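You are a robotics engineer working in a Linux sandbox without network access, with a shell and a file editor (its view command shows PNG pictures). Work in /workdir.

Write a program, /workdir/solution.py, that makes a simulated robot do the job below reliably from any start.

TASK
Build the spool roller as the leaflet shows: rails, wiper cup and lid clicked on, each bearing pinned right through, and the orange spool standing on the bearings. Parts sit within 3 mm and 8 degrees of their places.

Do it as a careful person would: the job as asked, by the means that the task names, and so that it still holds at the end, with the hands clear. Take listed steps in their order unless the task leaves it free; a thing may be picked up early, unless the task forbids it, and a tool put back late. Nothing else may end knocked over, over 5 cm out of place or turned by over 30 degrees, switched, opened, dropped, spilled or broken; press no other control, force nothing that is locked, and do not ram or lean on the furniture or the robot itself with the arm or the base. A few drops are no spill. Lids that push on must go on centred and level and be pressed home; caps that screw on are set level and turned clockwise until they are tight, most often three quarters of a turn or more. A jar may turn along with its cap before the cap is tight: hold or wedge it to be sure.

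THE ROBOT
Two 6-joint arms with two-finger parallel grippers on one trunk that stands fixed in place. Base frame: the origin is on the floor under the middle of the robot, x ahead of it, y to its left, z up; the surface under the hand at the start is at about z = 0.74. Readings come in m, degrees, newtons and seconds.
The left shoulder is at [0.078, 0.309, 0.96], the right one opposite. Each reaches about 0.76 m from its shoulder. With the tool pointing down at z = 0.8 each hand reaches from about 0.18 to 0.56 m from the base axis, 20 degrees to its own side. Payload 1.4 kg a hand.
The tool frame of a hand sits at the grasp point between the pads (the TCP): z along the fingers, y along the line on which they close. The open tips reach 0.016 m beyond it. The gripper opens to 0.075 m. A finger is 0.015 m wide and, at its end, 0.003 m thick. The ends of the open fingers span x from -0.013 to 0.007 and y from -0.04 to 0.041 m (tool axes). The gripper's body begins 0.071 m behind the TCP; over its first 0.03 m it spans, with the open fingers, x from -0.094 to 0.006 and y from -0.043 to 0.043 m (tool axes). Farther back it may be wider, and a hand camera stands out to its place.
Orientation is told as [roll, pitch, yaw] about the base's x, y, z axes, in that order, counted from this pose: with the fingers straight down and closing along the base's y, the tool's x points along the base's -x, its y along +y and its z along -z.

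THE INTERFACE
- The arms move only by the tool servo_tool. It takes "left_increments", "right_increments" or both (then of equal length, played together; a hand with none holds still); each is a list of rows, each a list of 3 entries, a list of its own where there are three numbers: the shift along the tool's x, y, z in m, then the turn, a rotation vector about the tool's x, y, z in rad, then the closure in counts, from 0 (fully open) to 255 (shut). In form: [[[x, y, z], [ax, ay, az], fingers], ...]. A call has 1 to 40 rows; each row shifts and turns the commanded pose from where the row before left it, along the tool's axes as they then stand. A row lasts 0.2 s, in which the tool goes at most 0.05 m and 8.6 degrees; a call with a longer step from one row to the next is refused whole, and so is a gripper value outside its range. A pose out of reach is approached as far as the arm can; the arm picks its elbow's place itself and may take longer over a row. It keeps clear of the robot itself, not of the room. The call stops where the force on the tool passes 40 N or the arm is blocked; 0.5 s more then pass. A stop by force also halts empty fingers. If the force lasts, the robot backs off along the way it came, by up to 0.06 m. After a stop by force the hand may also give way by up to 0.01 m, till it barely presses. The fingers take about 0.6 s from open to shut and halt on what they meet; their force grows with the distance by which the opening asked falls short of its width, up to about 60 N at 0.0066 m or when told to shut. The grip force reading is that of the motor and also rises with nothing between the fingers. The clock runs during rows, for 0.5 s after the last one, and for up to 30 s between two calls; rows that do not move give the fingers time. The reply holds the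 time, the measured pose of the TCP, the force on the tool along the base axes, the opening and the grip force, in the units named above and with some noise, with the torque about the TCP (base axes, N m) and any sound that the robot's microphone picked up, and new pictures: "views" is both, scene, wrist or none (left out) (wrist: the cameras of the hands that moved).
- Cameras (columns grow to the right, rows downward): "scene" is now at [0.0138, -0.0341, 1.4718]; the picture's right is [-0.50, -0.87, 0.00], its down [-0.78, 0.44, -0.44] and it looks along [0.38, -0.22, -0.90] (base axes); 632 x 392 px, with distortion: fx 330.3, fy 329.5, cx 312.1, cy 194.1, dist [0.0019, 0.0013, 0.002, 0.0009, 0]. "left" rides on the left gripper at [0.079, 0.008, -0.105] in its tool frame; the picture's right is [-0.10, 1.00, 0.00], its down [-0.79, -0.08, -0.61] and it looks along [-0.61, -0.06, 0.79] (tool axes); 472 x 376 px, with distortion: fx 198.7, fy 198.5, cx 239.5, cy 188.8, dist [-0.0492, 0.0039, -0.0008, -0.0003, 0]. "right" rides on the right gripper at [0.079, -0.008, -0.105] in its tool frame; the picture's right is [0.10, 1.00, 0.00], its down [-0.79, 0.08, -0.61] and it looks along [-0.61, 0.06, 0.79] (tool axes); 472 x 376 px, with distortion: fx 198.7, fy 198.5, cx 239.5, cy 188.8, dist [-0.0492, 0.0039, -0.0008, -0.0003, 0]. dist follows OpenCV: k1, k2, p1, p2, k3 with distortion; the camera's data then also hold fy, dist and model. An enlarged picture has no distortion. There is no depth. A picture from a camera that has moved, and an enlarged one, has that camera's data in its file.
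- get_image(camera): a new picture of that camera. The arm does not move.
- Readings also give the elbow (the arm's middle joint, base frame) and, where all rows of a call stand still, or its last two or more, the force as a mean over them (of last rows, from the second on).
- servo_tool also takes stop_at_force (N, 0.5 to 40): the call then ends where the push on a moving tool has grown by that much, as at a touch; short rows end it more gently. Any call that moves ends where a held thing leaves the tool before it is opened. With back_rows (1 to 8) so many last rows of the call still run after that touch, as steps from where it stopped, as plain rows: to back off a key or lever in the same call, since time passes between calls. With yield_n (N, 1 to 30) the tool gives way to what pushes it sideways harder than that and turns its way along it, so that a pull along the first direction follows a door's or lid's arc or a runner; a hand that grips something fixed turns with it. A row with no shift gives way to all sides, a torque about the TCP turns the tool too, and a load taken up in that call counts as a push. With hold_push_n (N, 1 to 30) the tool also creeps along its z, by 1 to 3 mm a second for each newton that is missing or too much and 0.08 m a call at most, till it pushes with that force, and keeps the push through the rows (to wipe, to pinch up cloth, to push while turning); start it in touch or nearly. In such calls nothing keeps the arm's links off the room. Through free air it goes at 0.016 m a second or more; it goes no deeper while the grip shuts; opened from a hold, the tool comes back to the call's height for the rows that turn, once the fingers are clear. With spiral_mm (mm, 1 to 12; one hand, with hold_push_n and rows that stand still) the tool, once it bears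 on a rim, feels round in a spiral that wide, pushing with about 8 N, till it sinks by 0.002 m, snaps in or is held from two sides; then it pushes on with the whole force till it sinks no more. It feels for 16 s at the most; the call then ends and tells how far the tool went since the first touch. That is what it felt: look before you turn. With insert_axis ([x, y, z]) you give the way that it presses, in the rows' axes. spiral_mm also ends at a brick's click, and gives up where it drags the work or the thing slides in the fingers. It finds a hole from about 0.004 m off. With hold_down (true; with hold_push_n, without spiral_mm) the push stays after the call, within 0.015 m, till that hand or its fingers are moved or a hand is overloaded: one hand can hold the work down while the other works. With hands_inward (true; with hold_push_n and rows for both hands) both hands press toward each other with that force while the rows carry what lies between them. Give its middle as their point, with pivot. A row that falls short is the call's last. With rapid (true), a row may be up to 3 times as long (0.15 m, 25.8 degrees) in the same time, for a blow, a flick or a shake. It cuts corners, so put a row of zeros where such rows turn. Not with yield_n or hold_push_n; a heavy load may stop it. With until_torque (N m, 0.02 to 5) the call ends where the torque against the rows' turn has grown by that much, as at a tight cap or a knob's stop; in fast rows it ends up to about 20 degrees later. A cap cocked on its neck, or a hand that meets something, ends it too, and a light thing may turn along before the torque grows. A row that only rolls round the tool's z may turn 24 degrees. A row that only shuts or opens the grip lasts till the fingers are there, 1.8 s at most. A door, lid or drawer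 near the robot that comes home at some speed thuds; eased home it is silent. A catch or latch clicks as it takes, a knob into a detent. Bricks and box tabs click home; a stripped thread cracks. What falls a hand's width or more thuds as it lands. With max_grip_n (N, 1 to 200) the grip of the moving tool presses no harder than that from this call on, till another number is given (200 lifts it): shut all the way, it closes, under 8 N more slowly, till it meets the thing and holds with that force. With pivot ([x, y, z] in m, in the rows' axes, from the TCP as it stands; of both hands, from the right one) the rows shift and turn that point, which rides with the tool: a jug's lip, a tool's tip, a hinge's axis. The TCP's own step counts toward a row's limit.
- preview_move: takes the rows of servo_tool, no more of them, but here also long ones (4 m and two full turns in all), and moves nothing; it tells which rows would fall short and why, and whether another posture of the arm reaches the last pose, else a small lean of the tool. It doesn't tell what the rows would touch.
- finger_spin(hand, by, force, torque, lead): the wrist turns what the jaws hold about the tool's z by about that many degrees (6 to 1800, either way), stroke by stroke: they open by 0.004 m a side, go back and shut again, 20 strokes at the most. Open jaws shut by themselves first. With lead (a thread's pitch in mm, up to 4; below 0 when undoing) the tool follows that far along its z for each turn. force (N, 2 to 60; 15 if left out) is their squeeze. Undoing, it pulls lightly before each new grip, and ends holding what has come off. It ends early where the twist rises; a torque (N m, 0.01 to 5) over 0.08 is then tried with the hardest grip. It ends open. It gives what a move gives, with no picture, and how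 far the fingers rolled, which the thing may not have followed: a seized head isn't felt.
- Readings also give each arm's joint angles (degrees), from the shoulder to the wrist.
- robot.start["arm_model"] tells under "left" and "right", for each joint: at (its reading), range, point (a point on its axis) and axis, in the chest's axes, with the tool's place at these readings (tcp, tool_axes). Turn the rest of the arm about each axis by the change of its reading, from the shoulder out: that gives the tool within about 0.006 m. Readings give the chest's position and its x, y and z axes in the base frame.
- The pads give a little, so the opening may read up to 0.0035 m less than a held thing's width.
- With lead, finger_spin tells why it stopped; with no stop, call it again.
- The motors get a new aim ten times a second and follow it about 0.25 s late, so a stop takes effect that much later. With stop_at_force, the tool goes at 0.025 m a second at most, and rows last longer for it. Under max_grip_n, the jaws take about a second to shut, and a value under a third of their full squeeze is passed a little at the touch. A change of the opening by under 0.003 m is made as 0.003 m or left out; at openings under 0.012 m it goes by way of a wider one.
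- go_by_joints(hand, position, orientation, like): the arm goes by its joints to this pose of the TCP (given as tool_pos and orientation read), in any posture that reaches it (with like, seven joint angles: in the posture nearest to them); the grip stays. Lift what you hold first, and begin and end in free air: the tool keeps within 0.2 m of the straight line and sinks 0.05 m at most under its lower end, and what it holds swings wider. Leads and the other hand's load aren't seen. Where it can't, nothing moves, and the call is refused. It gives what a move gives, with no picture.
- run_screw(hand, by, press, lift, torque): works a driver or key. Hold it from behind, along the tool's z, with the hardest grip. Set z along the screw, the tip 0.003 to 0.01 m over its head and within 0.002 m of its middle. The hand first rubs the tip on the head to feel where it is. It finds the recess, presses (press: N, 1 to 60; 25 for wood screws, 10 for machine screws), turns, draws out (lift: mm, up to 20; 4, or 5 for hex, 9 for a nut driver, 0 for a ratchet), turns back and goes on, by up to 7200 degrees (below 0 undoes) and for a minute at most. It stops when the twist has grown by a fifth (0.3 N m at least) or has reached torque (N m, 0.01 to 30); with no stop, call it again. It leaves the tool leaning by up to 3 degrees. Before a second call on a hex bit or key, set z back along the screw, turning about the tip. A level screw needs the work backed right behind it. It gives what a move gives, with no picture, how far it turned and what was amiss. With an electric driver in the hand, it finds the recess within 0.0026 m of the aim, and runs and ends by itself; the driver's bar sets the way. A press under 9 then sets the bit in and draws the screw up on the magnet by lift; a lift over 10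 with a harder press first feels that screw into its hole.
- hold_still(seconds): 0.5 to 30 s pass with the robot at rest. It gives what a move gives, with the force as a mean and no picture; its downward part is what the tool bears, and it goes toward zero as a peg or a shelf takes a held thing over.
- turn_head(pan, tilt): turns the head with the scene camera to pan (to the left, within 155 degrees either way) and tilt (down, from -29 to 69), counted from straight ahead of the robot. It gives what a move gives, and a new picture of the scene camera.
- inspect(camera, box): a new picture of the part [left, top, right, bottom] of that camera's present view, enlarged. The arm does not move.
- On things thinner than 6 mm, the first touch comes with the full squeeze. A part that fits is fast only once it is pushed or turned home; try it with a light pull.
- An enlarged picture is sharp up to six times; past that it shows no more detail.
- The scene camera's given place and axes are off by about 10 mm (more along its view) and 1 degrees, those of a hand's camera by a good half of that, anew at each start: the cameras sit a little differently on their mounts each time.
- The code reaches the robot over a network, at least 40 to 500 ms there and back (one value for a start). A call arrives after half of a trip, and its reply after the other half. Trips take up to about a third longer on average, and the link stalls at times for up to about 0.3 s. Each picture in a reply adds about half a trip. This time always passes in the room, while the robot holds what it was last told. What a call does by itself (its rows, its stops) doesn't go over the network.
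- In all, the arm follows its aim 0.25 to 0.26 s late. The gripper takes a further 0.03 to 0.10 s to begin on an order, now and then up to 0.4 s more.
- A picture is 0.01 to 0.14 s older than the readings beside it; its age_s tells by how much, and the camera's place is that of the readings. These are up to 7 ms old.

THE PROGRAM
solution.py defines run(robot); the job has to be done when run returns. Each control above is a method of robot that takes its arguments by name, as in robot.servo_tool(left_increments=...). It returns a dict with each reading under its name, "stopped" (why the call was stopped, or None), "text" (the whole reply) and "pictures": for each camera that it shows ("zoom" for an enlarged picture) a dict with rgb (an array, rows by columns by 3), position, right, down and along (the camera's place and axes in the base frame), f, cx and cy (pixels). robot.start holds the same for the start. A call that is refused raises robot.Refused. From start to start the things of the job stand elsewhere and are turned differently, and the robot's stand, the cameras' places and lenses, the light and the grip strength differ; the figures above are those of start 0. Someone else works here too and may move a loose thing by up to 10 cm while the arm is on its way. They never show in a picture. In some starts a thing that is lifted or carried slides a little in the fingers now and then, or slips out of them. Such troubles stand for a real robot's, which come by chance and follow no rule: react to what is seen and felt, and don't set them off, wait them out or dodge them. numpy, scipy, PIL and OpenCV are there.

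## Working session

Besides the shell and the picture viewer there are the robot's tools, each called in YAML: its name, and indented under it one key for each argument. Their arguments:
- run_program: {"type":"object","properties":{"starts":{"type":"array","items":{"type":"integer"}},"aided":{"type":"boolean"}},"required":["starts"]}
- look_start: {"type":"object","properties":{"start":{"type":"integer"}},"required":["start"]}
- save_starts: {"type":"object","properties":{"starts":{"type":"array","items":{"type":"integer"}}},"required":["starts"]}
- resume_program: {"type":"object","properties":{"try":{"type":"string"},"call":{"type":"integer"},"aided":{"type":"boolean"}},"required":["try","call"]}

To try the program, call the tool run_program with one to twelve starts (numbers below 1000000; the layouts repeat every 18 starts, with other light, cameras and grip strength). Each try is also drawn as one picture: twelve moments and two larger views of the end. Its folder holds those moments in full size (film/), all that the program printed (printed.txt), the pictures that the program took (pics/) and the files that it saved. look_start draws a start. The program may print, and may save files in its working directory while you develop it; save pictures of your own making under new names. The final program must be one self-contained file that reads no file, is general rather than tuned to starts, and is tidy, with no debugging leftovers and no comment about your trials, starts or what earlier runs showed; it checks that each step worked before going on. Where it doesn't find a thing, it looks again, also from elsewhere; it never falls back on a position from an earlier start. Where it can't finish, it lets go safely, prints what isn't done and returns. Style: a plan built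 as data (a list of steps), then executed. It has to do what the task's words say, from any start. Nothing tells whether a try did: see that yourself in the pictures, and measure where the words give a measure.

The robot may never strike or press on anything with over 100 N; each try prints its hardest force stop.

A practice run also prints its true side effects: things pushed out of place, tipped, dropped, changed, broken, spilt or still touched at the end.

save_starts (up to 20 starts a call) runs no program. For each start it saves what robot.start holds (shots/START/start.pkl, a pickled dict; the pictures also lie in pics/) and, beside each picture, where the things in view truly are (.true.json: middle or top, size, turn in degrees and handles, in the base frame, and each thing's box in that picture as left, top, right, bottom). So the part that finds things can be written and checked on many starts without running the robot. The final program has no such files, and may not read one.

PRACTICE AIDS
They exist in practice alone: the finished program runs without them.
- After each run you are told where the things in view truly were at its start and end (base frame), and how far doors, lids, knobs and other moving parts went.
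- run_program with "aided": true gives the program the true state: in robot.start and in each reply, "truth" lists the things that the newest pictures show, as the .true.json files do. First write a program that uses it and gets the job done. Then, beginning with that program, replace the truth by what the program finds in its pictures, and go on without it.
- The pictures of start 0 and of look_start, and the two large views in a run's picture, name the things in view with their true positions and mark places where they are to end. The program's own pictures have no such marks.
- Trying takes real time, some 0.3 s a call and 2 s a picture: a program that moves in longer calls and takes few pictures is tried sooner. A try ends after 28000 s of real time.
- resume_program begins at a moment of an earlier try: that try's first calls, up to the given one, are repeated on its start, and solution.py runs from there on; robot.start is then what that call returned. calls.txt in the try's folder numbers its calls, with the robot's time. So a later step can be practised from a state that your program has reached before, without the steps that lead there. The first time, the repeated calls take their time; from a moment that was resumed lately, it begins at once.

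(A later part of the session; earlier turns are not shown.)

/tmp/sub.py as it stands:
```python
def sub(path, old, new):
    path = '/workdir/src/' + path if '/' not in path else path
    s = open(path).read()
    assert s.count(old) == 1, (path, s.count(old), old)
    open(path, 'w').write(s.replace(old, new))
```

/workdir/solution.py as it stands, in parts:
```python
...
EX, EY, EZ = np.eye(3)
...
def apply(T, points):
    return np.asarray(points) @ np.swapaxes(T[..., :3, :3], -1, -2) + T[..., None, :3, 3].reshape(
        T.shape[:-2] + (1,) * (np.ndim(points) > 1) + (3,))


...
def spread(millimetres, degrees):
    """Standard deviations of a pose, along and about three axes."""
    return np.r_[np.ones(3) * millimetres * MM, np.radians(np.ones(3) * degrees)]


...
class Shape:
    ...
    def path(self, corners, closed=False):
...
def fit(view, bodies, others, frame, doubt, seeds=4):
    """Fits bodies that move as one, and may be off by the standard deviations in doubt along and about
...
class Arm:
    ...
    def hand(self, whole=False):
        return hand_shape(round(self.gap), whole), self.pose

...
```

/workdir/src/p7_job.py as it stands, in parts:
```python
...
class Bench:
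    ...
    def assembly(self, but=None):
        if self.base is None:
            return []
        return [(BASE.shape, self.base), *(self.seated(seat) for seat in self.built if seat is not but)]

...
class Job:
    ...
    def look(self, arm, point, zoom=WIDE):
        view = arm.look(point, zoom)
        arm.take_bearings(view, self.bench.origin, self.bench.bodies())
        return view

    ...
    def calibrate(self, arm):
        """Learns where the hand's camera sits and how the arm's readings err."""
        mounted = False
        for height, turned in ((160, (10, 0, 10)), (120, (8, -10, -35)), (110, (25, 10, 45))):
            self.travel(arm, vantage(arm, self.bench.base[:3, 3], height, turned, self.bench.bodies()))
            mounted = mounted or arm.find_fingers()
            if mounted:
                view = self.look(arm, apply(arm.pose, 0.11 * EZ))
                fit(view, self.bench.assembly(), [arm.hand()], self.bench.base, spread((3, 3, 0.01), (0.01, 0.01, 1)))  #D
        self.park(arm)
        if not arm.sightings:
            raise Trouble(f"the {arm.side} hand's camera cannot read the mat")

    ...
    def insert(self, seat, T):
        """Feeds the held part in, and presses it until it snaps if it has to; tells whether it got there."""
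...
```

```bash
cd /workdir && cat src/p2_vision.py
```

```text
# ---------------------------------------------------------------- pictures

def camera_pose(picture):
    u, _, v = np.linalg.svd(np.array([picture["right"], picture["down"], picture["along"]]).T)
    return pose(u @ v, picture["position"])


def picture_box(picture, direction, zoom):
    """The box of a camera's view that is centred on a direction in the camera's frame."""
    size = np.array(picture["rgb"].shape[1::-1], float)
    slope = direction[:2] / max(direction[2], 1e-3)
    slope = slope * (1 + picture["dist"][0] * min(slope @ slope, 2))
    half = size / zoom / 2
    middle = np.clip((picture["cx"], picture["cy"]) + picture["f"] * slope, half, size - half)
    return [*(middle - half).tolist(), *(middle + half).tolist()]


def sample(image, pixels):
    flat = pixels.reshape(-1, 2).astype(np.float32)
    rows = np.pad(flat, ((0, 1000 - len(flat) % 1000), (0, 0))).reshape(-1, 1000, 2)
    values = cv2.remap(image, rows[..., 0], rows[..., 1], cv2.INTER_LINEAR, borderMode=cv2.BORDER_REPLICATE)
    return values.reshape((-1,) + image.shape[2:])[:len(flat)].reshape(pixels.shape[:-1] + image.shape[2:])


def blur(image, sigma):
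    return cv2.GaussianBlur(image.astype(np.float32), (0, 0), sigma)


TINTS = {"mat": (-0.29, -0.12), "grey": (0, -0.03), "wood": (0.26, -0.32), "yellow": (0.11, -0.68),
         "orange": (0.56, -0.66), "red": (0.95, -0.09), "blue": (-0.6, 0.16), "green": (-0.28, -0.52)}


class View:
    """A picture without distortion, and the pose T of its camera. Tints are the logarithms of red and blue
    over green; the camera's colour cast is taken from the mat unless it is given."""

    def __init__(self, picture, cast=None):
        self.rgb, self.f, self.centre = picture["rgb"], picture["f"], np.array([picture["cx"], picture["cy"]])
        self.size = np.array(self.rgb.shape[1::-1])
        self.T = camera_pose(picture)
        self.soft = blur(self.rgb, 0.7)
        self.logs = np.log(blur(self.rgb, 1.2) + 6)
        tints = self.logs[..., ::2] - self.logs[..., 1:2]
        self.cast = self.colour_cast(tints) if cast is None else cast
        self.tints = tints - self.cast
        red, blue = np.moveaxis(self.tints, 2, 0)
        self.mat = (red < -0.11) & (blue < 0.02) & (blue > red - 0.1)
        self.tensors = {}

    def colour_cast(self, tints):
        pixels = np.argwhere(np.linalg.norm(tints - TINTS["mat"], axis=2) < 0.27)
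        before_robot = (np.abs(self.ground(pixels[:, ::-1])[:, :2] - (0.45, 0)) < (0.25, 0.4)).all(1)
        greens = tints[tuple(pixels[before_robot].T)]
        return np.median(greens, 0) - TINTS["mat"] if len(greens) > 1000 else np.zeros(2)

    @cached_property
    def masks(self):
        """The pixels of each colour."""
        nearest = np.argmin([np.linalg.norm(self.tints - tint, axis=2) for tint in TINTS.values()], 0)
        masks = {name: nearest == k for k, name in enumerate(TINTS)}
        shade = self.logs[..., 1] - np.median(self.logs[..., 1][self.mat if self.mat.any() else ...])
        return dict(masks, pale=masks["grey"] & (shade > -0.05), dark=~self.mat & (shade < -0.25) | (shade < -0.9))

    @property
    def eye(self):
        return self.T[:3, 3]

    @property
    def all_pixels(self):
        return np.dstack(np.indices(self.size[::-1])[::-1])

    def facing(self, point):
        """A frame at a point whose z runs along the line of sight."""
        along = unit(point - self.eye)
        right = unit(np.cross(self.T[:3, 1], along))
        return pose(np.c_[right, np.cross(along, right), along], point)

    def pixels(self, points):
        local = (points - self.eye) @ self.T[:3, :3]
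        return self.centre + self.f * local[..., :2] / np.maximum(local[..., 2:], 1e-3)

    def rays(self, pixels):
        slopes = (np.asarray(pixels, float) - self.centre) / self.f
        return np.concatenate([slopes, np.ones(slopes.shape[:-1] + (1,))], -1) @ self.T[:3, :3].T

    def ground(self, pixels, height=0.0):
        rays = self.rays(pixels)
        return self.eye + rays * (TABLE + height - self.eye[2]) / np.minimum(rays[..., 2:], -1e-3)

    def shows(self, points, border=4):
        pixels = self.pixels(points)
        return ((pixels > border) & (pixels < self.size - 1 - border)).all(-1)

    def tensor(self, sigma):
        """Products of the relative colour gradients, with the mat's own lines left out."""
        if sigma not in self.tensors:
            image = blur(self.rgb, sigma)
            gy, gx = np.gradient(image, axis=(0, 1)) / (image.mean(2, keepdims=True) + 30) * 2.5 * sigma
            products = np.dstack([(gx * gx).sum(2), (gx * gy).sum(2), (gy * gy).sum(2)])
            products[ndimage.binary_erosion(self.mat, iterations=int(sigma) + 2, border_value=1)] = 0
            self.tensors[sigma] = products.astype(np.float32)
        return self.tensors[sigma]


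# ---------------------------------------------------------------- the ruled mat

CELL = 0.02


def line_points(view, sigma):
    """Pixels on the middle of the mat's lines, with their normals."""
    grey = np.log(view.rgb.astype(np.float32).mean(2) + 8)
    gx, gy, xx, yy, xy = (ndimage.gaussian_filter(grey, sigma, order=order)
                          for order in ((0, 1), (1, 0), (0, 2), (2, 0), (1, 1)))
    bend = (xx + yy) / 2 - np.hypot((xx - yy) / 2, xy)
    heading = 0.5 * np.arctan2(2 * xy, xx - yy) + np.pi / 2
    normal = np.dstack([np.cos(heading), np.sin(heading)])
    step = normal * (-(gx * normal[..., 0] + gy * normal[..., 1]) / np.minimum(bend, -1e-9))[..., None]
    on_mat = ndimage.binary_erosion(ndimage.binary_closing(view.mat, iterations=2), iterations=2)
    found = on_mat & (bend * sigma ** 2 < -0.012) & (np.abs(step) < 0.55).all(2)
    return np.argwhere(found)[:, ::-1] + step[found], normal[found]


def straight_pieces(view, pixels, normals, sigma):
    """Groups line points into straight pieces: the axis each point's line crosses (or -1), and the pieces."""
    local = np.c_[(pixels - view.centre) / view.f, np.ones(len(pixels))]
    planes = unit(np.cross(local, np.c_[-normals[:, 1], normals[:, 0], 0 * normals[:, 0]])) @ view.T[:3, :3].T
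    usable = (np.abs(planes[:, :2]).min(1) < 0.25) & (unit(view.rays(pixels))[:, 2] < -0.3)
    crosses, pieces = np.full(len(pixels), -1), []
    for axis in (0, 1):
        chosen = np.nonzero(usable & (np.abs(planes[:, :2]).argmax(1) == axis))[0]
        where = tuple(np.round(pixels[chosen]).astype(int).clip(0, view.size - 1).T[::-1])
        mask = np.zeros(view.rgb.shape[:2], np.uint8)
        mask[where] = 1
        labels = cv2.connectedComponents(cv2.dilate(mask, np.ones((2, 2))))[1][where]
        for label in np.nonzero(np.bincount(labels) >= 7)[0]:
            members = chosen[labels == label]
            middle = local[members].mean(0)
            _, sizes, directions = np.linalg.svd(local[members] - middle, full_matrices=False)
            if sizes[1] * view.f / np.sqrt(len(members)) < 0.5 * sigma:
                pieces.append((*unit(np.cross(middle, directions[0])), 1 - axis, 0.5 / (sizes[0] * view.f) + 0.003))
                crosses[members] = axis
    return crosses, np.array(pieces).reshape(-1, 5)


def locate_on_mat(view, origin, doubt):
    """The camera's pose from the mat's lines, or None. Two lines cross at the origin; the pose is
    the one within half a cell of view.T, whose height may be off by the doubt."""
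    height = view.eye[2] - TABLE
    sigma = float(np.clip(0.35 * MM * view.f / (1.4 * height), 1, 2))
    pixels, normals = line_points(view, sigma)
    crosses, pieces = straight_pieces(view, pixels, normals, sigma)
    if min(np.sum(pieces[:, 3] == axis) for axis in (0, 1)) < 8:
        return None
    R, runs, noise = view.T[:3, :3], np.eye(3)[pieces[:, 3].astype(int)], pieces[:, 4]
    for scale in (0.2, 0.1, 0.05, 0.03, 0.02, 0.01, 0.005, 0.005):
        planes = pieces[:, :3] @ R.T
        errors, J = (planes * runs).sum(1), np.cross(planes, runs)
        weights = 1 / noise ** 2 / (1 + (errors / (scale + noise)) ** 2) ** 2
        R = spin(-np.linalg.solve(J.T * weights @ J + 400 * np.eye(3), J.T * weights @ errors)) @ R
    used = crosses >= 0
    local = view.rays(pixels[used]) @ view.T[:3, :3]
    across, rays = np.eye(3)[crosses[used]], local @ R.T
    heights = height + np.linspace(-1, 1, 161) * min(0.2 * height, 3 * doubt)
    waves = np.exp(2j * np.pi * heights[:, None] * (rays * across).sum(1) / -rays[:, 2] / CELL) * unit(rays)[:, 2] ** 4
    waves = waves @ across[:, :2]
    best = np.abs(waves).sum(1).argmax()
    eye = np.r_[origin - np.angle(waves[best]) * CELL / 2 / np.pi, TABLE + heights[best]]
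    eye[:2] += CELL * np.round((view.eye[:2] - eye[:2]) / CELL)
    for scale in sigma * np.array([3, 2, 1.5, 1, 0.7, 0.5, 0.4, 0.4, 0.4]):
        rays = local @ R.T
        depth = (TABLE - eye[2]) / rays[:, 2]
        line = ((eye + rays * depth[:, None] - np.r_[origin, 0]) * across).sum(1) / CELL
        slope = across - np.outer((rays * across).sum(1) / rays[:, 2], EZ)
        gain = view.f / depth / np.linalg.norm((slope @ R)[:, :2], axis=1)
        errors = (line - np.round(line)) * CELL * gain
        J = np.c_[slope, np.cross(rays * depth[:, None], slope)] * gain[:, None]
        weights = (gain * CELL > 5 * sigma) / (1 + (errors / scale) ** 2) ** 2
        normal = J.T * weights @ J + np.eye(6)
        step = -np.linalg.solve(normal, J.T * weights @ errors)
        eye, R = eye + step[:3], spin(step[3:]) @ R
    good = np.abs(errors) < 0.6 * sigma
    log("   mat", len(pieces), "inl %.2f" % good.mean(), "sd", np.sqrt(np.diag(inv(normal))[:3]) / MM, "d", (eye - view.eye) / MM)  #D
    if good.mean() < 0.7 or np.sqrt(np.diag(inv(normal))[:3]).max() > 1.2 * MM + 0.002 * height:
        return None
    return pose(R, eye)


# ---------------------------------------------------------------- fitting shapes to edges

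def visible_edges(view, bodies, others, spacing=3):
    """Points and tangents on the edges of bodies (shape and pose each) that the view shows."""
    found = []
    for k, (shape, T) in enumerate(bodies):
        eye = apply(inv(T), view.eye)
        stride = max(1, round(spacing * np.linalg.norm(eye) / view.f / (0.7 * MM)))
        points, tangents = (a[::stride] for a in shape.edges(eye))
        seen = view.shows(apply(T, points))
        seen[seen] = ~shape.hides(points[seen], eye, -0.15 * MM)
        points = apply(T, points)
        for other, place in [*bodies[:k], *bodies[k + 1:]]:
            seen[seen] = ~other.hides(apply(inv(place), points[seen]), apply(inv(place), view.eye), -0.15 * MM)
        for other, place in others:
            seen[seen] = ~other.hides(apply(inv(place), points[seen]), apply(inv(place), view.eye), 0.4 * MM)
        found.append(np.c_[points, tangents @ T[:3, :3].T][seen])
    return np.hsplit(np.vstack(found), 2)


def edge_pixels(view, points, tangents):
    pixels = view.pixels(points)
    along = unit(view.pixels(points + 1e-4 * tangents) - pixels)
    return pixels, along[..., ::-1] * (-1, 1)


def nearest_edges(view, pixels, normals, radius):
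    """For each pixel, the way along its normal to the likeliest edge, and how clear that edge is."""
    offsets = np.arange(-radius - 1.5, radius + 1.6, 0.5)
    along = normals[:, ::-1] * (1, -1)
    profile = sum(sample(view.soft, (pixels + k * along)[:, None] + offsets[:, None] * normals[:, None])
                  for k in (-1.5, 0, 1.5)) / 3
    rise = np.linalg.norm(profile[:, 4:] - profile[:, :-4], axis=2)
    peak = (rise[:, 1:-1] >= rise[:, :-2]) & (rise[:, 1:-1] > rise[:, 2:])
    contrast = peak * rise[:, 1:-1] / (profile[:, 3:-3].mean(2) + 30)
    offsets = offsets[3:-3]
    best = (np.minimum(contrast, 0.35) * np.exp(-0.5 * (offsets / (0.6 * radius)) ** 2)).argmax(1)
    rows = np.arange(len(pixels))
    a, b, c = (rise[rows, best + k] for k in range(3))
    return (offsets[best] + 0.25 * (a - c) / np.minimum(a - 2 * b + c, -1e-6),
            np.clip((contrast[rows, best] - 0.04) / 0.12, 0, 1))


def edge_support(view, points, tangents, sigma):
    """How well the picture's edges run along the given ones, from 0 to 1 (for many poses at once)."""
    pixels, normals = edge_pixels(view, points, tangents)
    xx, xy, yy = np.moveaxis(sample(view.tensor(sigma), pixels), -1, 0)
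    nx, ny = np.moveaxis(normals, -1, 0)
    across = np.maximum(xx * nx * nx + 2 * xy * nx * ny + yy * ny * ny, 0)
    strength = np.maximum(np.sqrt(across) - 1.5 * np.sqrt(np.maximum(xx + yy - across, 0)), 0)
    return (strength / (strength + 0.08) * view.shows(points, 0)).mean(-1)


@dataclass
class Fit:
    change: np.ndarray      # carries the poses that were assumed to the poses that are seen
    match: float            # the share of the edge points that lie on an edge
    count: int              # the number of edge points in view
    surprise: float         # the squared size of the change, in standard deviations


def refine(view, bodies, others, frame, doubt, x, radii):
    """Pulls the bodies onto the picture's edges, starting from the twist x in the frame."""
    back, match, points = inv(frame), 0.0, []
    for radius in radii:
        change = frame @ twist(x) @ back
        points, tangents = visible_edges(view, [(s, change @ T) for s, T in bodies], others)
        if len(points) < 10:
            break
        pixels, normals = edge_pixels(view, points, tangents)
        offsets, clarity = nearest_edges(view, pixels, normals, radius)
        goal, local = (pixels * normals).sum(1) + offsets, apply(back @ inv(change), points)
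        for scale in radius / np.array([2, 3, 4]):
            errors = (view.pixels(apply(frame @ twist(x + 1e-5 * np.eye(7, 6, -1)), local)) * normals).sum(2) - goal
            errors, J = errors[0], (errors[1:] - errors[0]).T / 1e-5
            weights = 0.4 * clarity / (1 + (errors / scale) ** 2) ** 2 / max(scale, 1) ** 2
            x = x - np.linalg.solve(J.T * weights @ J + np.diag(doubt ** -2), J.T * weights @ errors + x / doubt ** 2)
        match = float(np.mean((clarity > 0.15) * np.exp(-0.5 * (errors / 0.8) ** 2)))
    return Fit(frame @ twist(x) @ back, match, len(points), float(np.sum((x / doubt) ** 2)))


def fit(view, bodies, others, frame, doubt, seeds=4):
    """Fits bodies that move as one, and may be off by the standard deviations in doubt along and about
    the frame's axes. Many poses are scored first, and the best are refined."""
    points, tangents = visible_edges(view, bodies, others)
    if len(points) < 10:
        return Fit(np.eye(4), 0.0, len(points), 0.0)
    some = slice(None, None, 1 + len(points) // 120)
    points, tangents = apply(inv(frame), points[some]), tangents[some] @ frame[:3, :3]
    random = np.random.default_rng(0)
    guesses, width = np.zeros((1, 6)), 1.3
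    unmoved = view.pixels(apply(frame, points))
    for _ in range(3):
        x = np.vstack([guesses, guesses[random.integers(len(guesses), size=900)]
                       + width * doubt * random.normal(size=(900, 6))])
        places = frame @ twist(x)
        placed = apply(places, points)
        pixels = view.pixels(placed)
        sigma = int(np.clip(np.median(np.abs(pixels - unmoved)) * width / 6, 1, 4))
        score = edge_support(view, placed, tangents @ np.swapaxes(places[:, :3, :3], 1, 2), sigma)
        score -= 0.003 * ((x / doubt) ** 2).sum(1)
        kept = []
        for k in np.argsort(-score)[:200]:
            if len(kept) < 2 * seeds and all(np.abs(pixels[k] - pixels[j]).mean() > 1.2 * sigma for j in kept):
                kept.append(k)
        guesses, width = x[kept], width / 2.8
    fits = [refine(view, bodies, others, frame, doubt, x, (4, 3)) for x in [np.zeros(6), *guesses[:seeds]]]
    best = max(fits, key=lambda f: f.match - 0.003 * f.surprise)
    best = refine(view, bodies, others, frame, doubt, untwist(inv(frame) @ best.change @ frame), (3, 2, 2))
    show_fit(view, bodies, others, frame, best, doubt)  #D
    return best
```

```bash
cd /workdir && cat src/p3_arm.py
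```

```text
# ---------------------------------------------------------------- arms

STIFFNESS = np.array([80, 80, 80, 10, 10, 10.0])                  # N m per radian of each joint
FRICTION = np.radians([0.28, 0.25, 0.13, 0.15, 0.25, 0.25])        # how far each joint trails its aim
PLAY = np.radians(0.13)                                            # slack in the first joint's gear
SAG = np.array([0, -0.02, 0.03, -0.05, 0, 0])                      # flex per metre of lever
ERROR_SIZES = np.r_[[0.04] * 6, [0.015] * 3, [0.012] * 2, spread(1.2, 0.5)]
FINGERS_DOWN = turn(EY, 180)
REAL_JOINTS = [0, 1, 3, 4, 5, 6]
WIDE_OPEN = 75
STRIDE = 2.5                                                       # mm that a part is fed in at a time
MOST_STRAIN = 12                                                   # mm that it may stay behind its aim
HARDEST_PUSH = 32                                                  # newtons


def dragged(drag, step):
    """Where joints stand within their friction, from -1 to 1, after a step."""
    return drag + (np.sign(step) - drag) * (1 - np.exp(-(step / np.radians(0.4)) ** 2))


def likeliest_opening(way, blocked):
    """The mm across a way at which an opening most likely lies, given the places where a part did not enter."""
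    spots = np.vstack([circle((0, 0, 0), way, radius, 12) for radius in (0, 0.6, 1.2, 1.8, 2.4)])
    apart = ((spots[:, None] - np.reshape(blocked, (-1, 3))) ** 2).sum(2)
    return spots[(np.log(1 - 0.5 * np.exp(-apart / 1.3)).sum(1) - (spots ** 2).sum(1) / 2).argmax()]


class Chain:
    """An arm's nominal kinematics, with the joints counted alike for both arms."""

    def __init__(self, model, chest):
        axes, points = (np.array(model[key])[REAL_JOINTS] for key in ("axis", "point"))
        mirror = np.sign(axes[0, 2])
        self.signs, self.zero = np.array([mirror, 1, 1, 1, mirror, mirror]), np.array([0, 0, 0, 0, 90, 0])
        self.low, self.high = np.sort(np.radians(self.signs * (np.array(model["range"])[REAL_JOINTS].T - self.zero)), 0)
        self.origin = np.array(chest) + np.r_[points[0, :2], points[1, 2]]
        wrist = points[4] + axes[4] * ((points[3] - points[4]) @ axes[4])
        links = np.diff([np.r_[points[0, :2], points[1, 2]], *points[1:4], wrist], axis=0)
        self.lengths = np.linalg.norm(links, axis=1)
        self.bend = np.radians(model["at"][1] + model["at"][3] - angle(links[2], EZ))
        self.tip = np.array(model["tool_axes"]) @ (model["tcp"] - wrist)

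    def reading(self, q):
        return np.insert(np.degrees(q) * self.signs + self.zero, 2, 0).tolist()

    def frames(self, q):
        """The tool's pose, and a point on and the direction of each joint's axis."""
        q = np.moveaxis(np.asarray(q), -1, 0)[..., None]
        out, side = np.cos(q[0]) * EX + np.sin(q[0]) * EY, np.cos(q[0]) * EY - np.sin(q[0]) * EX
        points = [self.origin + 0 * out]
        for length, pitch in zip(self.lengths, (np.pi / 2, q[1], q[1] + q[2] - self.bend, q[1] + q[2] + q[3])):
            points.append(points[-1] + length * (np.sin(pitch) * out + np.cos(pitch) * EZ))
        R = spin(q[0] * EZ) @ spin(pitch * EY) @ spin(q[4] * EX)
        axes = [EZ + 0 * out, side, side, side, R[..., 0], R[..., 2]]
        R = R @ spin(q[5] * EZ)
        return pose(R, points[-1] + R @ self.tip), np.stack(points + points[-1:], -2), np.stack(axes, -2)

    def forward(self, q):
        return self.frames(q)[0]

    def levers(self, q, point=None):
        """How the tool's centre, or another point of it, moves with each joint."""
        T, points, axes = self.frames(q)
        return np.cross(axes, (T[..., :3, 3] if point is None else point)[..., None, :] - points)

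    def inverse(self, T):
        """The joints for poses of the tool; not a number where the arm is too short."""
        wrist = T[..., :3, 3] - T[..., :3, :3] @ self.tip - self.origin
        heading = np.arctan2(wrist[..., 1], wrist[..., 0])
        R = spin(-heading[..., None] * EZ) @ T[..., :3, :3]
        pitch = np.arctan2(R[..., 0, 2], R[..., 2, 2]) % (2 * np.pi)
        offset, upper, fore, hand = self.lengths
        out = np.hypot(wrist[..., 0], wrist[..., 1]) - offset - hand * np.sin(pitch)
        up = wrist[..., 2] - hand * np.cos(pitch)
        cosine = (out ** 2 + up ** 2 - upper ** 2 - fore ** 2) / (2 * upper * fore)
        elbow = np.arccos(np.where(np.abs(cosine) < 0.985, cosine, np.nan))
        shoulder = np.arctan2(out, up) - np.arctan2(fore * np.sin(elbow), upper + fore * np.cos(elbow))
        return np.stack([heading, shoulder, elbow + self.bend, pitch - shoulder - elbow - self.bend,
                         -np.arcsin(R[..., 1, 2].clip(-1, 1)), np.arctan2(R[..., 1, 0], R[..., 1, 1])], -1)

    def room(self, q):
        """Degrees left to the nearest joint limit."""
        return np.nan_to_num(np.degrees(np.minimum(q - self.low, self.high - q).min(-1)), nan=-90)


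class Arm:
    """One arm with its camera. Poses are the true ones, in the frame that the mat gives."""

    def __init__(self, robot, side):
        self.robot, self.side, self.picture = robot, side, robot.start["pictures"][side]
        self.chain = Chain(robot.start["arm_model"][side], robot.start["chest position"])
        self.q = self.aim = self.motors = self.chain.inverse(self.read_pose(robot.start))
        self.given_mount = inv(self.read_pose(robot.start)) @ camera_pose(self.picture)
        self.mount, self.casts = self.given_mount, []
        self.errors, self.local, self.sightings = np.zeros(len(ERROR_SIZES)), np.eye(4), []
        self.drag = np.zeros(6)
        self.bias = np.zeros(6)         # how far each joint rests from its aim, friction aside
        self.burden = 0                 # the weight in newtons of what the hand holds
        self.closure, self.gap, self.squeeze, self.in_step = 0, WIDE_OPEN, 200, False
        self.clicks = 0                 # how many more snaps than pops it has heard

    # ---- where the arm is

    def read_pose(self, reply):
        R = Rotation.from_euler("xyz", reply[self.side + "_orientation"], degrees=True).as_matrix()
        return pose(R, reply[self.side + "_tool_pos"]) @ FINGERS_DOWN

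    def note(self, motors):
        q = np.r_[np.clip(self.q[0], motors[0] - PLAY, motors[0] + PLAY), motors[1:]]
        self.drag, self.q, self.motors = dragged(self.drag, q - self.q), q, motors

    def listen(self, reply):
        heard = str(reply.get("heard"))
        self.clicks += heard.count("snap") - heard.count("pop")

    def read(self, reply):
        self.note(self.chain.inverse(self.read_pose(reply)))
        self.gap = reply[self.side + "_finger_gap"] / MM
        self.listen(reply)
        log_reply(self, reply)  #D

    def flex(self, q, errors):
        return errors[:6] + (SAG + np.r_[0, errors[6:9], 0, 0]) * self.chain.levers(q)[..., 2]

    def model(self, q, errors):
        return moved(self.chain.forward(q + self.flex(q, errors)), np.r_[errors[9:11], 0]) @ twist(errors[11:])

    def pose_at(self, q):
        return self.model(q, self.errors) @ self.local

    @property
    def pose(self):
        return self.pose_at(self.q)

    def miss(self, T, point):
        """The mm by which a point that rides with the tool is off the place that it has at the pose T."""
        return (apply(self.pose @ inv(T), point) - point) / MM

    def joints_for(self, T):
        true = self.chain.inverse(moved(T @ inv(twist(self.errors[11:]) @ self.local), -np.r_[self.errors[9:11], 0]))
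        safe = np.nan_to_num(true)
        return true - self.flex(safe - self.flex(safe, self.errors), self.errors)

    def strain(self, offsets):
        """The mm by which offsets of the joints would shift the tool."""
        return np.linalg.norm(offsets @ self.chain.levers(self.q)) / MM

    def lean_into(self, q, force, point=None):
        """How far the joints' aims must lie beyond them for the tool to press with a force."""
        return self.chain.levers(np.nan_to_num(q), point) @ force / STIFFNESS

    def lag(self, q, drag):
        """How far the joints stay behind their aims for their friction and the hand's burden."""
        return FRICTION * drag + self.lean_into(q, self.burden * EZ)

    def learn(self, seen):
        """Takes in a sighting of the tool's true pose and fits the arm's errors to all sightings."""
        self.sightings.append((self.q, seen))
        joints, poses = map(np.array, zip(*self.sightings[-40:]))
        for _ in range(3):
            trials = self.errors + 1e-5 * np.eye(len(self.errors) + 1, len(self.errors), -1)
            misses = np.array([untwist(inv(self.model(joints, e)) @ poses) for e in trials]) / spread(0.8, 0.2)
            miss, J = misses[0].ravel(), (misses[1:] - misses[0]).reshape(len(self.errors), -1).T / 1e-5
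            weights = 1 / np.sqrt(1 + (miss / 3) ** 2)
            self.errors = self.errors - np.linalg.solve(J.T * weights @ J + np.diag(ERROR_SIZES ** -2),
                                                        J.T * weights @ miss + self.errors / ERROR_SIZES ** 2)
        self.local = inv(self.model(self.q, self.errors)) @ seen

    # ---- looking

    def look(self, point, zoom):
        direction = apply(inv(self.pose @ self.mount), point)
        reply = self.robot.inspect(camera=self.side, box=picture_box(self.picture, direction, zoom))
        view = View(reply["pictures"]["zoom"], np.median(self.casts, 0) if len(self.casts) > 2 else None)
        self.listen(reply)
        self.note(self.chain.inverse(view.T @ inv(self.given_mount)))
        view.T = self.pose @ self.mount
        keep_view(view, self, reply)  #D
        return view

    def take_bearings(self, view, origin, landmarks):
        """Corrects the view and the arm's pose by the mat's lines. While the arm is little known,
        landmarks tell which of the mat's cells is which, and the camera's colour cast is noted."""
        unknown = len(self.sightings) < 3
        T = locate_on_mat(view, origin, (15 if unknown else 5) * MM)
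        if T is None:
            return
        if unknown:
            points, tangents = visible_edges(view, landmarks, [self.hand()])
            if len(points) < 100:
                return
            view.T, steps = T, CELL * np.array([(x, y, 0) for x, y in product(range(-2, 3), repeat=2)])
            support = edge_support(view, points - steps[:, None], tangents, 2)
            log("   cell", steps[support.argmax()], np.sort(support)[-3:])  #D
            T = moved(T, steps[support.argmax()])
            self.casts.append(view.cast)
        view.T = T
        self.learn(T @ inv(self.mount))
        log("   learn", self.side, "local", untwist(self.local) / spread(1, 1))  #D

    def correct(self, view, change):
        """Takes it that things which seem to have changed so in the view have not, but the hand has."""
        view.T = inv(change) @ view.T
        self.local = self.local @ inv(self.pose) @ inv(change) @ self.pose

    def hand(self, whole=False):
        return hand_shape(round(self.gap), whole), self.pose

    def find_fingers(self):
        """Measures where the camera sits, from the outline of the open fingers."""
        view = self.look(apply(self.pose, -8 * MM * EZ), 2.2)
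        frame = pose(view.T[:3, :3], self.pose[:3, 3])
        found = fit(view, [(finger_outline(self.gap), self.pose)], [], frame, spread((4, 4, 7), 0.3), seeds=8)
        if found.match > 0.6:
            self.mount = inv(found.change @ self.pose) @ view.T
        return found.match > 0.6

    # ---- moving

    def play(self, aims, pace=1.0, **options):
        """Leads the joints' aims through a list of postures; tells whether all of it was played."""
        if np.isnan(aims).any():
            return False
        rows, last = [], self.chain.forward(self.aim)
        for aim in aims:
            aim = np.clip(aim, self.chain.low + 0.01, self.chain.high - 0.01)
            way = np.linspace(self.aim, aim, 9)
            steps = untwist(inv(self.chain.forward(way[:-1])) @ self.chain.forward(way[1:])) / spread(30, 6.5)
            count = int(8 * np.linalg.norm(steps.reshape(-1, 3), axis=1).max() / pace) + 1
            for T in self.chain.forward(np.linspace(self.aim, aim, count + 1)[1:]):
                step = untwist(inv(last) @ T).tolist()
                rows.append([step[:3], step[3:], self.closure])
                last = T
            self.aim = aim
        for first in range(0, len(rows), 40):
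            reply = self.robot.servo_tool(**{self.side + "_increments": rows[first:first + 40]}, **options)
            self.read(reply)
            if reply["stopped"] or " short" in reply["text"]:
                self.aim, self.bias, self.in_step = self.q, np.zeros(6), False
                return False
        return True

    def get_in_step(self):
        """After a stop the robot's own aim is only roughly known: in free air, gives it a new one."""
        if self.in_step:
            return
        aim = np.clip(self.q, self.chain.low + 0.03, self.chain.high - 0.03)
        T = self.chain.forward(aim) @ inv(FINGERS_DOWN)
        with suppress(self.robot.Refused):
            self.read(self.robot.go_by_joints(
                hand=self.side, position=T[:3, 3].tolist(), like=self.chain.reading(aim),
                orientation=Rotation.from_matrix(T[:3, :3]).as_euler("xyz", degrees=True).tolist()))
            self.aim, self.bias, self.in_step = aim, np.zeros(6), True

    def aims_along(self, way):
        """Aims that carry the joints through the postures in spite of their lag."""
        aims, q, drag = [], self.q, self.drag
        for goal in way:
            drag = dragged(drag, goal - q)
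            self.bias = self.bias * np.exp(-self.strain(goal - q) / 120)
            aims.append(goal + self.bias + self.lag(goal, drag))
            q = goal
        return aims

    def is_free(self):
        """Learns by how much the joints stay behind their aims; tells whether that is as little as in free air."""
        behind = self.aim - self.q - self.lag(self.q, self.drag)
        free = self.strain(behind) < MOST_STRAIN
        self.bias = behind * free
        DBG['strains'].append(self.strain(behind))  #D
        if not free: log("   held up", behind @ self.chain.levers(self.q) / MM)  #D
        return free

    def follow(self, way, pace=1.0):
        """Goes through postures in free air; tells whether nothing held the arm up."""
        return self.play(self.aims_along(way), pace) and self.is_free()

    def move(self, T, pace=1.0):
        """Moves the tool along a straight line."""
        start = self.pose
        x = untwist(inv(start) @ T)
        count = int(max(np.linalg.norm(x[:3]) / (12 * MM), np.linalg.norm(x[3:]) / 0.08)) + 1
        way = self.joints_for(start @ twist(np.linspace(0, 1, count + 1)[1:, None] * x))
        if self.chain.room(way).min() < -1.5:
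            raise Trouble("a straight move leaves the arm's reach")
        return self.follow(way, pace)

    def aim_shifted(self, offset):
        return self.aim + np.diff(self.joints_for(moved(self.pose, [0 * offset, offset])), axis=0)[0]

    def nudge(self, offset):
        aim = self.aim_shifted(0.7 * offset)
        heading = np.sign(aim[0] - self.aim[0]) * min(1, abs(aim[0] - self.aim[0]) / np.radians(0.06))
        aim[0] += 0.7 * (PLAY * heading - abs(heading) * (self.motors[0] - self.q[0]))
        return self.play([aim]) and self.is_free()

    def settle(self, T, point, tolerance, tries):
        """Moves to a pose and corrects until a point there is within the tolerance (mm along x, y, z).
        Tells whether the way was free."""
        free = is_near(self.pose, T, 2.5, 0.8) or self.move(T)
        for _ in range(tries):
            miss = self.miss(T, point)
            log("   settle", miss)  #D
            if not free or np.linalg.norm(miss / tolerance) < 1:
                break
            free = self.nudge(-miss * MM)
        return free

    def feed(self, T, point, way, rim, goal, slack, twisting):
        """Feeds a held part along a way towards the pose T, in short steps that each steer it back onto
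        the line. Where it sticks it is wiggled, and then drawn back and tried anew, a little to one side
        if it has not entered, which it does at rim mm from T. Tells whether it has come to goal mm from T,
        or sticks within slack of that."""
        ring = circle((0, 0, 0), way, 1, 5)
        fading = np.minimum(1, np.arange(8, 0, -1) / 4)[:, None]
        line, blocked, stalls, steered, tries = T, [], 0, 0, 0
        for k in range(70):
            miss = self.miss(line, point)
            left, strain = -miss @ way, self.strain(self.aim - self.q - self.bias - self.lag(self.q, 0))
            outside = left > rim - 1.2
            log("   feed left %.1f" % left, self.miss(T, point) + left * way, "strain %.1f" % strain, "stalls", stalls, "rot", untwist(self.pose @ inv(T))[3:] * 57.3)  #D
            if left < goal + (slack + 0.5 * tries) * (stalls > 1):
                return True
            if outside and stalls:
                blocked.append(self.miss(T, point) + left * way)
            if strain > MOST_STRAIN or stalls > (2 if outside else 6):
                rim, stalls, steered, tries = max(rim, left + 0.3), 0, 0, tries + 1
                line = moved(T, likeliest_opening(way, blocked) * MM) if outside else line
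                if tries > 5 or not self.move(moved(line, -way * (left + 3.5) * MM)):
                    break
                continue
            astray = left > rim + 1.2 and np.linalg.norm(miss + left * way) > 0.8 and steered < 4
            step = 1.2 if outside and stalls else min(STRIDE, left - goal + 1.5)
            if astray or stalls and strain > 0.6 * MOST_STRAIN:
                step = 0.3
            here, ahead = self.joints_for(moved(line, -np.outer((left, left - step), way) * MM))
            aims = [self.aim + 0.6 * (here - self.q) + ahead - here]
            if stalls:
                wiggle = ring[(np.arange(8) + k) % 5] * fading
                poses = moved(self.chain.forward(aims[0]), wiggle * min(4, 1.5 + stalls) * MM)
                aims = [*self.chain.inverse(poses @ turn(EZ, twisting * wiggle @ ring[0])), *aims]
            if not self.play(aims):
                break
            reached = -self.miss(T, point) @ way
            stalls = stalls + 1 if reached < rim + 1.2 and left - reached < (0.8 if stalls else 0.4 * step) else 0
            steered += astray
        return -self.miss(T, point) @ way < goal + slack + 1.3

    def press(self, T, force, point, steps=1):
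        """Aims at a pose, and beyond it so that a point there presses with a force."""
        q = self.joints_for(T)
        goal = self.aims_along([q])[0] + self.lean_into(q, force, point)
        return self.play(np.linspace(self.aim, goal, steps + 1)[1:])

    def click(self, T, point, way, clicks):
        """Presses harder and harder until it has heard so many clicks, and eases off; tells whether it has."""
        for force in range(5, HARDEST_PUSH + 1, 3):
            if self.clicks >= clicks or not self.press(T, way * force, point, 2):
                break
            log("   press", force, self.miss(T, point), DBG["last"][self.side + "_ft_force"])  #D
        self.press(T, 0 * way, point, 4)
        return self.clicks >= clicks

    def set_fingers(self, gap, squeeze=200, offset=0 * EZ):
        """Brings the fingers to a gap in mm (0 shuts them), with at most the squeeze in newtons,
        while the hand shifts by the offset."""
        self.closure = round(255 * (1 - min(gap, WIDE_OPEN) / WIDE_OPEN))
        options = {"max_grip_n": squeeze} if squeeze != self.squeeze else {}
        self.squeeze = squeeze
        self.play([self.aim_shifted(offset) if offset.any() else self.aim] * 2, **options)
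```

```bash
cd /workdir && cat src/p6_reach.py
```

```text
# ---------------------------------------------------------------- choosing grips and ways

LOOK_BACK = 55      # mm that the hand stands back from a part to look at it
BACK_OFF = 40       # mm that it draws back after letting go
LIFT = 30           # mm that a part is lifted straight up
SLACK = 6           # mm between each open finger and the part
EASE = 2.5          # mm by which each finger at least leaves a part that is seated
DETOUR = 2.5        # the cost of setting a part down on the way
SQUEEZING_BY = 10   # the cost of a way that leaves the hand no berth
CHEST = Shape().box((-200, 178), (-450, 450), (800, 868), 300), np.eye(4)


def clearance(points, bodies):
    """The least distance of points from the table, the robot's chest plate and the bodies."""
    least = points[:, 2].min() - TABLE
    for shape, T in (CHEST, *bodies):
        least = min(least, shape.distance(apply(inv(T), points)))
    return least


def hand_is_clear(poses, gap, bodies, margin=0):
    """Whether the hand keeps off everything; the farther from the fingertips, the wider the berth."""
    skin = hand_shape(round(gap), True).skin
    back = np.maximum(-skin[:, 2] / MM, -skin[:, 0] / MM - 20)
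    return all(clearance(apply(np.array(poses), skin[zone]).reshape(-1, 3), bodies) >= (berth + margin) * MM
               for zone, berth in ((back <= 11, 1), ((back > 11) & (back <= 60), 2.5), (back > 60, 5)))


def drawing_back(T, length=BACK_OFF):
    return [T @ shift(z=-share * length) for share in (0, 0.2, 0.5, 1)]


def widest_opening(T, width, bodies):
    """The gap in mm to which the fingers can open round a part at a pose of the tool, and draw back."""
    gaps = [width + 2 * e for e in (SLACK, 4.5, 3)]
    return next((gap for gap in gaps if hand_is_clear(drawing_back(T), gap, bodies)), width + 2 * EASE)


def awkwardness(arm, poses, lift=0 * EZ, back=0, force=0 * EZ):
    """The cost of tool poses from which an arm also has to lift, to stand back, and to press."""
    outline = np.vstack(hand_shape(20, True).hulls)
    tilt = angle(poses[..., :3, 2], -EZ)
    usable = tilt < 62
    usable[usable] = (poses[usable][:, 2, :3] @ outline.T).min(1) + poses[usable][:, 2, 3] > TABLE
    costs, poses = np.full(usable.shape, np.inf), poses[usable]
    if len(poses):
        q, lifted, behind = arm.joints_for(np.array([poses, moved(poses, lift), poses @ shift(z=-back)]))
        room = arm.chain.room(np.array([q, lifted, behind])).min(0)
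        room = np.minimum(room, arm.chain.room(q + arm.lean_into(q, force)) + 3)
        wrist, elbow = np.degrees(q[:, 4:]) / (60, 120), np.degrees(q[:, 2] - arm.chain.bend)
        cost = (tilt[usable] / 30) ** 2 + 3 * np.exp(-room.clip(0) / 5) + (wrist ** 2).sum(1) + np.exp((30 - elbow) / 8)
        costs[usable] = np.where(room > 2.5, cost, np.inf)
    return costs


def cheapest(poses, costs, way, gap, bodies):
    """The cheapest of the tool's poses whose way is clear; a tight one only if there is no other."""
    for (margin, extra), k in product(((0, 0), (-2.5, SQUEEZING_BY)), np.argsort(costs)[:24]):
        if np.isfinite(costs[k]) and hand_is_clear(way(poses[k]), gap, bodies, margin):
            return costs[k] + extra, poses[k]
    return np.inf, None


def best_pick(arm, kind, place, grip, bodies, rolls=(0,)):
    """The cost and the tool's pose for taking a part from a place, or for setting it down there."""
    poses = (place @ kind.symmetries @ inv(grip.hold))[:, None] @ shift(z=4) @ turn(EX, rolls) @ shift(z=-4)
    costs = awkwardness(arm, poses, LIFT * MM * EZ, LOOK_BACK) + np.abs(rolls) / 7
    return cheapest(poses.reshape(-1, 4, 4), costs.ravel(), lambda T: drawing_back(T, LOOK_BACK),
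                    grip.width + 2 * SLACK, bodies)


def best_fitting(arm, seat, frame, grip, bodies):
    """The cost and the tool's pose for putting a held part on its seat."""
    way_in = frame[:3, :3] @ seat.way_in
    poses = frame @ seat.pose @ seat.symmetries @ inv(grip.hold)
    out, end = seat.stand_off(frame), -way_in * seat.let_go * MM
    costs = awkwardness(arm, poses, out, BACK_OFF, way_in * 25 * seat.clicks)
    return cheapest(poses, costs, lambda T: [moved(T, out), *drawing_back(moved(T, end))],
                    grip.width + 2 * EASE, bodies)


def best_pinch(arm, seat, frame, out, higher, bodies):
    """The cost and the tool's pose for straddling a rail and the head of a pin that is out by some mm.
    The hand is rolled a little, so that the inner fingertip stays above the pin's tip, and it may be
    raised by some mm more."""
    middle = frame @ pose(p=seat.pose[:3, 3]) @ shift(y=seat.side * (out + PIN_HEAD - RAIL_WIDTH) / 2)
    poses = middle @ turn(EY, -np.array(LEANS)) @ turn(EX, -6 * seat.side) @ FINGERS_DOWN @ shift(z=-19.8 - higher)
    return cheapest(poses, awkwardness(arm, poses, back=BACK_OFF), drawing_back,
                    RAIL_WIDTH + PIN_HEAD + out + 10, bodies)


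def vantage(arm, target, height, turned, bodies):
    """A pose in free air from which the hand's camera sees the bench around a target."""
    lean, roll, yaw = turned
    way = (target - arm.chain.origin) * (1, 1, 0)
    spot = arm.chain.origin + unit(way) * np.clip(np.linalg.norm(way) - 0.06, 0.28, 0.39 + 0.003 * lean)
    T = (pose(p=(*spot[:2], TABLE + height * MM)) @ turn(EZ, np.degrees(np.arctan2(way[1], way[0])))
         @ turn(EY, -lean) @ turn(EX, roll * SIDES[arm.side]) @ turn(EZ, yaw * SIDES[arm.side]) @ FINGERS_DOWN)
    while T[2, 3] < TABLE + 0.22 and not hand_is_clear([T], WIDE_OPEN, bodies, 24):
        T = moved(T, 0.02 * EZ)
    return T


def meeting(holder, viewer, hold, spot, bodies):
    """Tool poses, low over the bench, at which one hand shows the underside of a part to the other's camera."""
    side = SIDES[holder.side]
    for height, yaw, back in product((80, 110, 140, 180), (20, 35, 5), (0, 40)):
        frame = pose(p=spot) @ shift(-back, 40 * side, height) @ turn(EZ, -side * yaw)
        shown = frame @ turn(EX, -65 * side) @ inv(hold)
        looking = frame @ shift(y=-75 * side, z=-5) @ turn(EZ, 90 * side) @ turn(EY, -52) @ FINGERS_DOWN
        if all(arm.chain.room(arm.joints_for(T)) > 6 and hand_is_clear([T], gap, bodies, 16)
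               for arm, T, gap in ((holder, shown, 30), (viewer, looking, WIDE_OPEN))):
            return shown, looking
    raise Trouble("the hands have no room to meet")


def free_spots(arms, part, bounds, bodies):
    """A few places on the mat, well apart, where both arms can reach a part that is set down."""
    xs, ys = (np.arange(low + 0.035, high - 0.035, 0.02) for low, high in bounds.T)
    spots = np.array([(x, y, TABLE) for x, y in product(xs, ys) if x > 0.27])
    ground = np.vstack([apply(T, shape.skin) for shape, T in bodies])[:, :2]
    room = KDTree(ground).query(spots[:, :2])[0] - part.kind.size / 2
    reach = np.max([np.linalg.norm((spots - arm.chain.origin)[:, :2], axis=1) for arm in arms], 0)
    merit = np.minimum(room, 0.045) - 0.5 * reach.clip(0.42) - 0.05 * np.linalg.norm(spots - part.middle, axis=1)
    chosen = []
    for k in np.argsort(-merit):
        if len(chosen) < 6 and room[k] > 8 * MM and all(np.linalg.norm(spots[k] - s) > 0.07 for s in chosen):
            chosen.append(spots[k])
    return chosen


def stopping_places(kind, spots, lean=0):
    return [moved(turn(EZ, yaw) @ kind.resting(rest, lean), spot) for spot in spots for rest in kind.rests
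            if rest.steady and not rest.holder for yaw in rest.yaws[::2]]


@dataclass
class Carry:
    cost: float
    part: Part
    arm: Arm
    grip: Grip
    stop: np.ndarray        # where the part is set down to be taken anew, or None if it goes to its seat
    topples: bool           # it is left leaning there, to fall onto its face
    mishaps: int = 0


def cheapest_carry(carries):
    return min(filter(None, carries), key=lambda carry: carry.cost, default=None)


def plan_carry(arms, part, seat, frame, bodies, spots=(), leans=(0,)):
    """The first carry of the cheapest route from a part's place to its seat, or None. On the way the part
    may be set down at the spots, with any of the leans. Places and grips form a graph; a link's cost is
    first guessed without regard to obstacles, and checked once it is used."""
    kind = part.kind
    hands = [(arm, g) for arm in arms for g in kind.grips if spots or g.for_fitting]
    leaving = [part.pose] + [stop for lean in leans for stop in stopping_places(kind, spots, lean)]
    upright = len(stopping_places(kind, spots))
    settled = [0] + list(range(1, upright + 1)) * len(leans)
    turned = np.array(leaving)[:, None] @ kind.symmetries[::1 + len(kind.symmetries) // 36]
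    guesses = np.array([awkwardness(arm, turned @ inv(g.hold), LIFT * MM * EZ, LOOK_BACK).min(1) for arm, g in hands])
    count, end = len(leaving), len(leaving) + len(hands)
    links = np.full((end + 1, end + 1), np.inf)
    links[:count, count:end] = [0.01 + g.cost for _, g in hands]
    links[count:end, 1:count] = DETOUR * (1 + (np.arange(1, count) > upright))
    links[count:end, end] = [0.01 if g.for_fitting else np.inf for _, g in hands]
    hopes = np.zeros_like(links)
    hopes[:count, count:end], hopes[count:end, :count] = guesses.T[settled], guesses

    def true_cost(a, b):
        arm, g = hands[(a if a >= count else b) - count]
        if b == end:
            return max(best_fitting(arm, seat, frame, replace(g, hold=g.hold @ turn(EZ, key)), bodies)[0]
                       for key in range(0, 90 if seat.keyed else 1, 15))
        place = leaving[b if a >= count else settled[a]]
        return best_pick(arm, kind, place, g, bodies, (0,) if a else kind.rolls)[0]

    checked = set()
    while len(checked) < 600:
        costs, before = dijkstra(links + hopes, indices=0, return_predecessors=True)
        if not np.isfinite(costs[end]):
            break
        route = [end]
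        while route[0]:
            route.insert(0, before[route[0]])
        unchecked = [link for link in zip(route, route[1:]) if link not in checked]
        if not unchecked:
            stop = None if route[2] == end else leaving[route[2]]
            log("   route", route, len(checked))  #D
            return Carry(costs[end], part, *hands[route[1] - count], stop, upright < route[2] < end)
        link = unchecked[-1] if unchecked[-1][1] == end else unchecked[0]
        hopes[link] = true_cost(*link)
        checked.add(link)
    log("   no route", len(checked))  #D
    return None


def way_through_air(arm, goal, load, bodies):
    """Postures from where the arm is to the goal, as low as keeps the hand and its load clear."""
    skin = np.vstack([hand_shape(round(arm.gap), True).skin, *(apply(T, s.skin) for s, T in load)])
    ends = np.array([arm.q, arm.joints_for(goal)])
    if not arm.chain.room(ends[1]) > -1:
        raise Trouble("a place is out of the arm's reach")
    up = np.zeros((2, 6))
    up[:, 1:3] = EZ @ np.linalg.pinv(arm.chain.levers(ends)[:, 1:3], rcond=0.05)
    at_ends = [clearance(apply(T, skin), bodies) for T in arm.pose_at(ends)]
    best, widest = None, -np.inf
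    for rise in ((0, 0), (20, 20), (40, 40), (0, 60), (60, 0), (70, 70), (40, 120), (120, 40), (120, 120), (180, 180)):
        tops = np.clip(ends + up * np.array(rise)[:, None] * MM, arm.chain.low + 0.03, arm.chain.high - 0.03)
        corners = [ends[0], *tops, ends[1]]
        way = np.vstack([np.linspace(a, b, int(np.abs((b - a) * STIFFNESS ** 0.5).max() / 0.3) + 2)[1:]
                         for a, b in zip(corners, corners[1:]) if np.abs(b - a).max() > 1e-6] or ends[1:])
        poses = arm.pose_at(way)
        from_ends = np.linalg.norm(poses[:, None, :3, 3] - arm.pose_at(ends)[:, :3, 3], axis=2)
        wanted = np.minimum((at_ends + 0.15 * from_ends).min(1) - 1.5 * MM, (28 if load else 20) * MM)
        spare = np.inf
        for T, need in zip(poses, wanted):
            spare = min(spare, clearance(apply(T, skin), bodies) - need)
            if spare < widest:
                break
        if spare > widest:
            best, widest = way, spare
        if widest >= 0:
            break
    log("   way rise", rise, "spare %.1f" % (widest / MM), len(best))  #D
    return best
```

```bash
cd /workdir && python3 - <<'EOF'
import sys; sys.path.insert(0,'/tmp')
from sub import sub
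sub('src/p7_job.py', '''                view = self.look(arm, apply(arm.pose, 0.11 * EZ))
                fit(view, self.bench.assembly(), [arm.hand()], self.bench.base, spread((3, 3, 0.01), (0.01, 0.01, 1)))  #D
''', '''                self.look(arm, apply(arm.pose, 0.11 * EZ))
''')
EOF
python3 build.py final && python3 dev/lint.py; awk 'length > 120 {print FILENAME": "FNR": "length": "$0}' solution.py; wc -l solution.py; grep -nE "log\(|DBG|#D|open\(|pickle|truth" solution.py; cat dev/lint.py | head -40
```

```text
unused local origin in lathe
unused local gap in on_both_fingers
unused local corners in on_both_fingers
unused local side in on_both_fingers
unused local nearest in masks
unused local way in likeliest_opening
unused local joints in learn
unused local poses in learn
unused local anchor in all_round
unused local closing in all_round
unused local pad in all_round
unused local width in all_round
unused local view in find_leaflet
unused local lit_above in stamp
unused local breadth in find_parts
unused local unlike in strange_pixels
unused local view in sunk
unused local middle in sunk
unused local holders in find_strays
unused local T in drawing_back
unused local length in drawing_back
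unused local kind in stopping_places
unused local lean in stopping_places
unused local turned in plan_carry
unused local patience in search
unused globals []
unknown attrs {'append': 503}
unused attrs []
long lines [1355]
solution.py: 1355: 124:         found = fit_part(view, kind, T, bodies, view.facing(apply(T, kind.centre)), spread((step / MM, step / MM, 0.01), 9))
2204 solution.py
341:        self.logs = np.log(blur(self.rgb, 1.2) + 6)
411:    grey = np.log(view.rgb.astype(np.float32).mean(2) + 8)
623:    return spots[(np.log(1 - 0.5 * np.exp(-apart / 1.3)).sum(1) - (spots ** 2).sum(1) / 2).argmax()]
import ast, sys, builtins, symtable, re
p=sys.argv[1] if len(sys.argv)>1 else '/workdir/solution.py'; src=open(p).read(); tree=ast.parse(src)
top=symtable.symtable(src,p,'exec'); defined={s.get_name() for s in top.get_symbols() if s.is_assigned() or s.is_imported() or s.is_namespace()}
used=set()
def walk(t):
    for s in t.get_symbols():
        if s.is_referenced() and (s.is_global() or t is top):
            used.add(s.get_name())
            if s.get_name() not in defined and not hasattr(builtins,s.get_name()): print('undefined',s.get_name(),'in',t.get_name())
        if t.get_type()=='function' and s.is_local() and not s.is_referenced() and not s.get_name().startswith(('_','.')) and not any(s.get_name() in [x.get_name() for x in c.get_symbols() if x.is_free()] for c in t.get_children()) and s.get_name()!='self': print('unused local',s.get_name(),'in',t.get_name())
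    for c in t.get_children(): walk(c)
walk(top); print('unused globals',sorted(defined-used-{'run'}))
stored=set(); loaded={}
for n in ast.walk(tree):
    if isinstance(n,ast.Attribute):
        if isinstance(n.ctx,ast.Store): stored.add(n.attr)
        elif isinstance(n.value,ast.Name) and n.value.id in ('self','arm','bench','carry','seat','kind','part','view','g','holder','viewer','found','rest') or isinstance(n.value,ast.Attribute) and n.value.attr in ('bench','carry','kind','part','grip','chain','arm'): loaded[n.attr]=n.lineno
    if isinstance(n,ast.ClassDef):
        for b in n.body:
            if isinstance(b,ast.FunctionDef): stored.add(b.name)
            if isinstance(b,ast.AnnAssign): stored.add(b.target.id)
print('unknown attrs',{a:l for a,l in loaded.items() if a not in stored})
allattr={n.attr for n in ast.walk(tree) if isinstance(n,ast.Attribute) and isinstance(n.ctx,ast.Load)}
print('unused attrs',sorted(a for a in stored-allattr if not a.startswith('__')))
print('long lines',[i+1 for i,l in enumerate(src.split('\n')) if len(l)>120])
```

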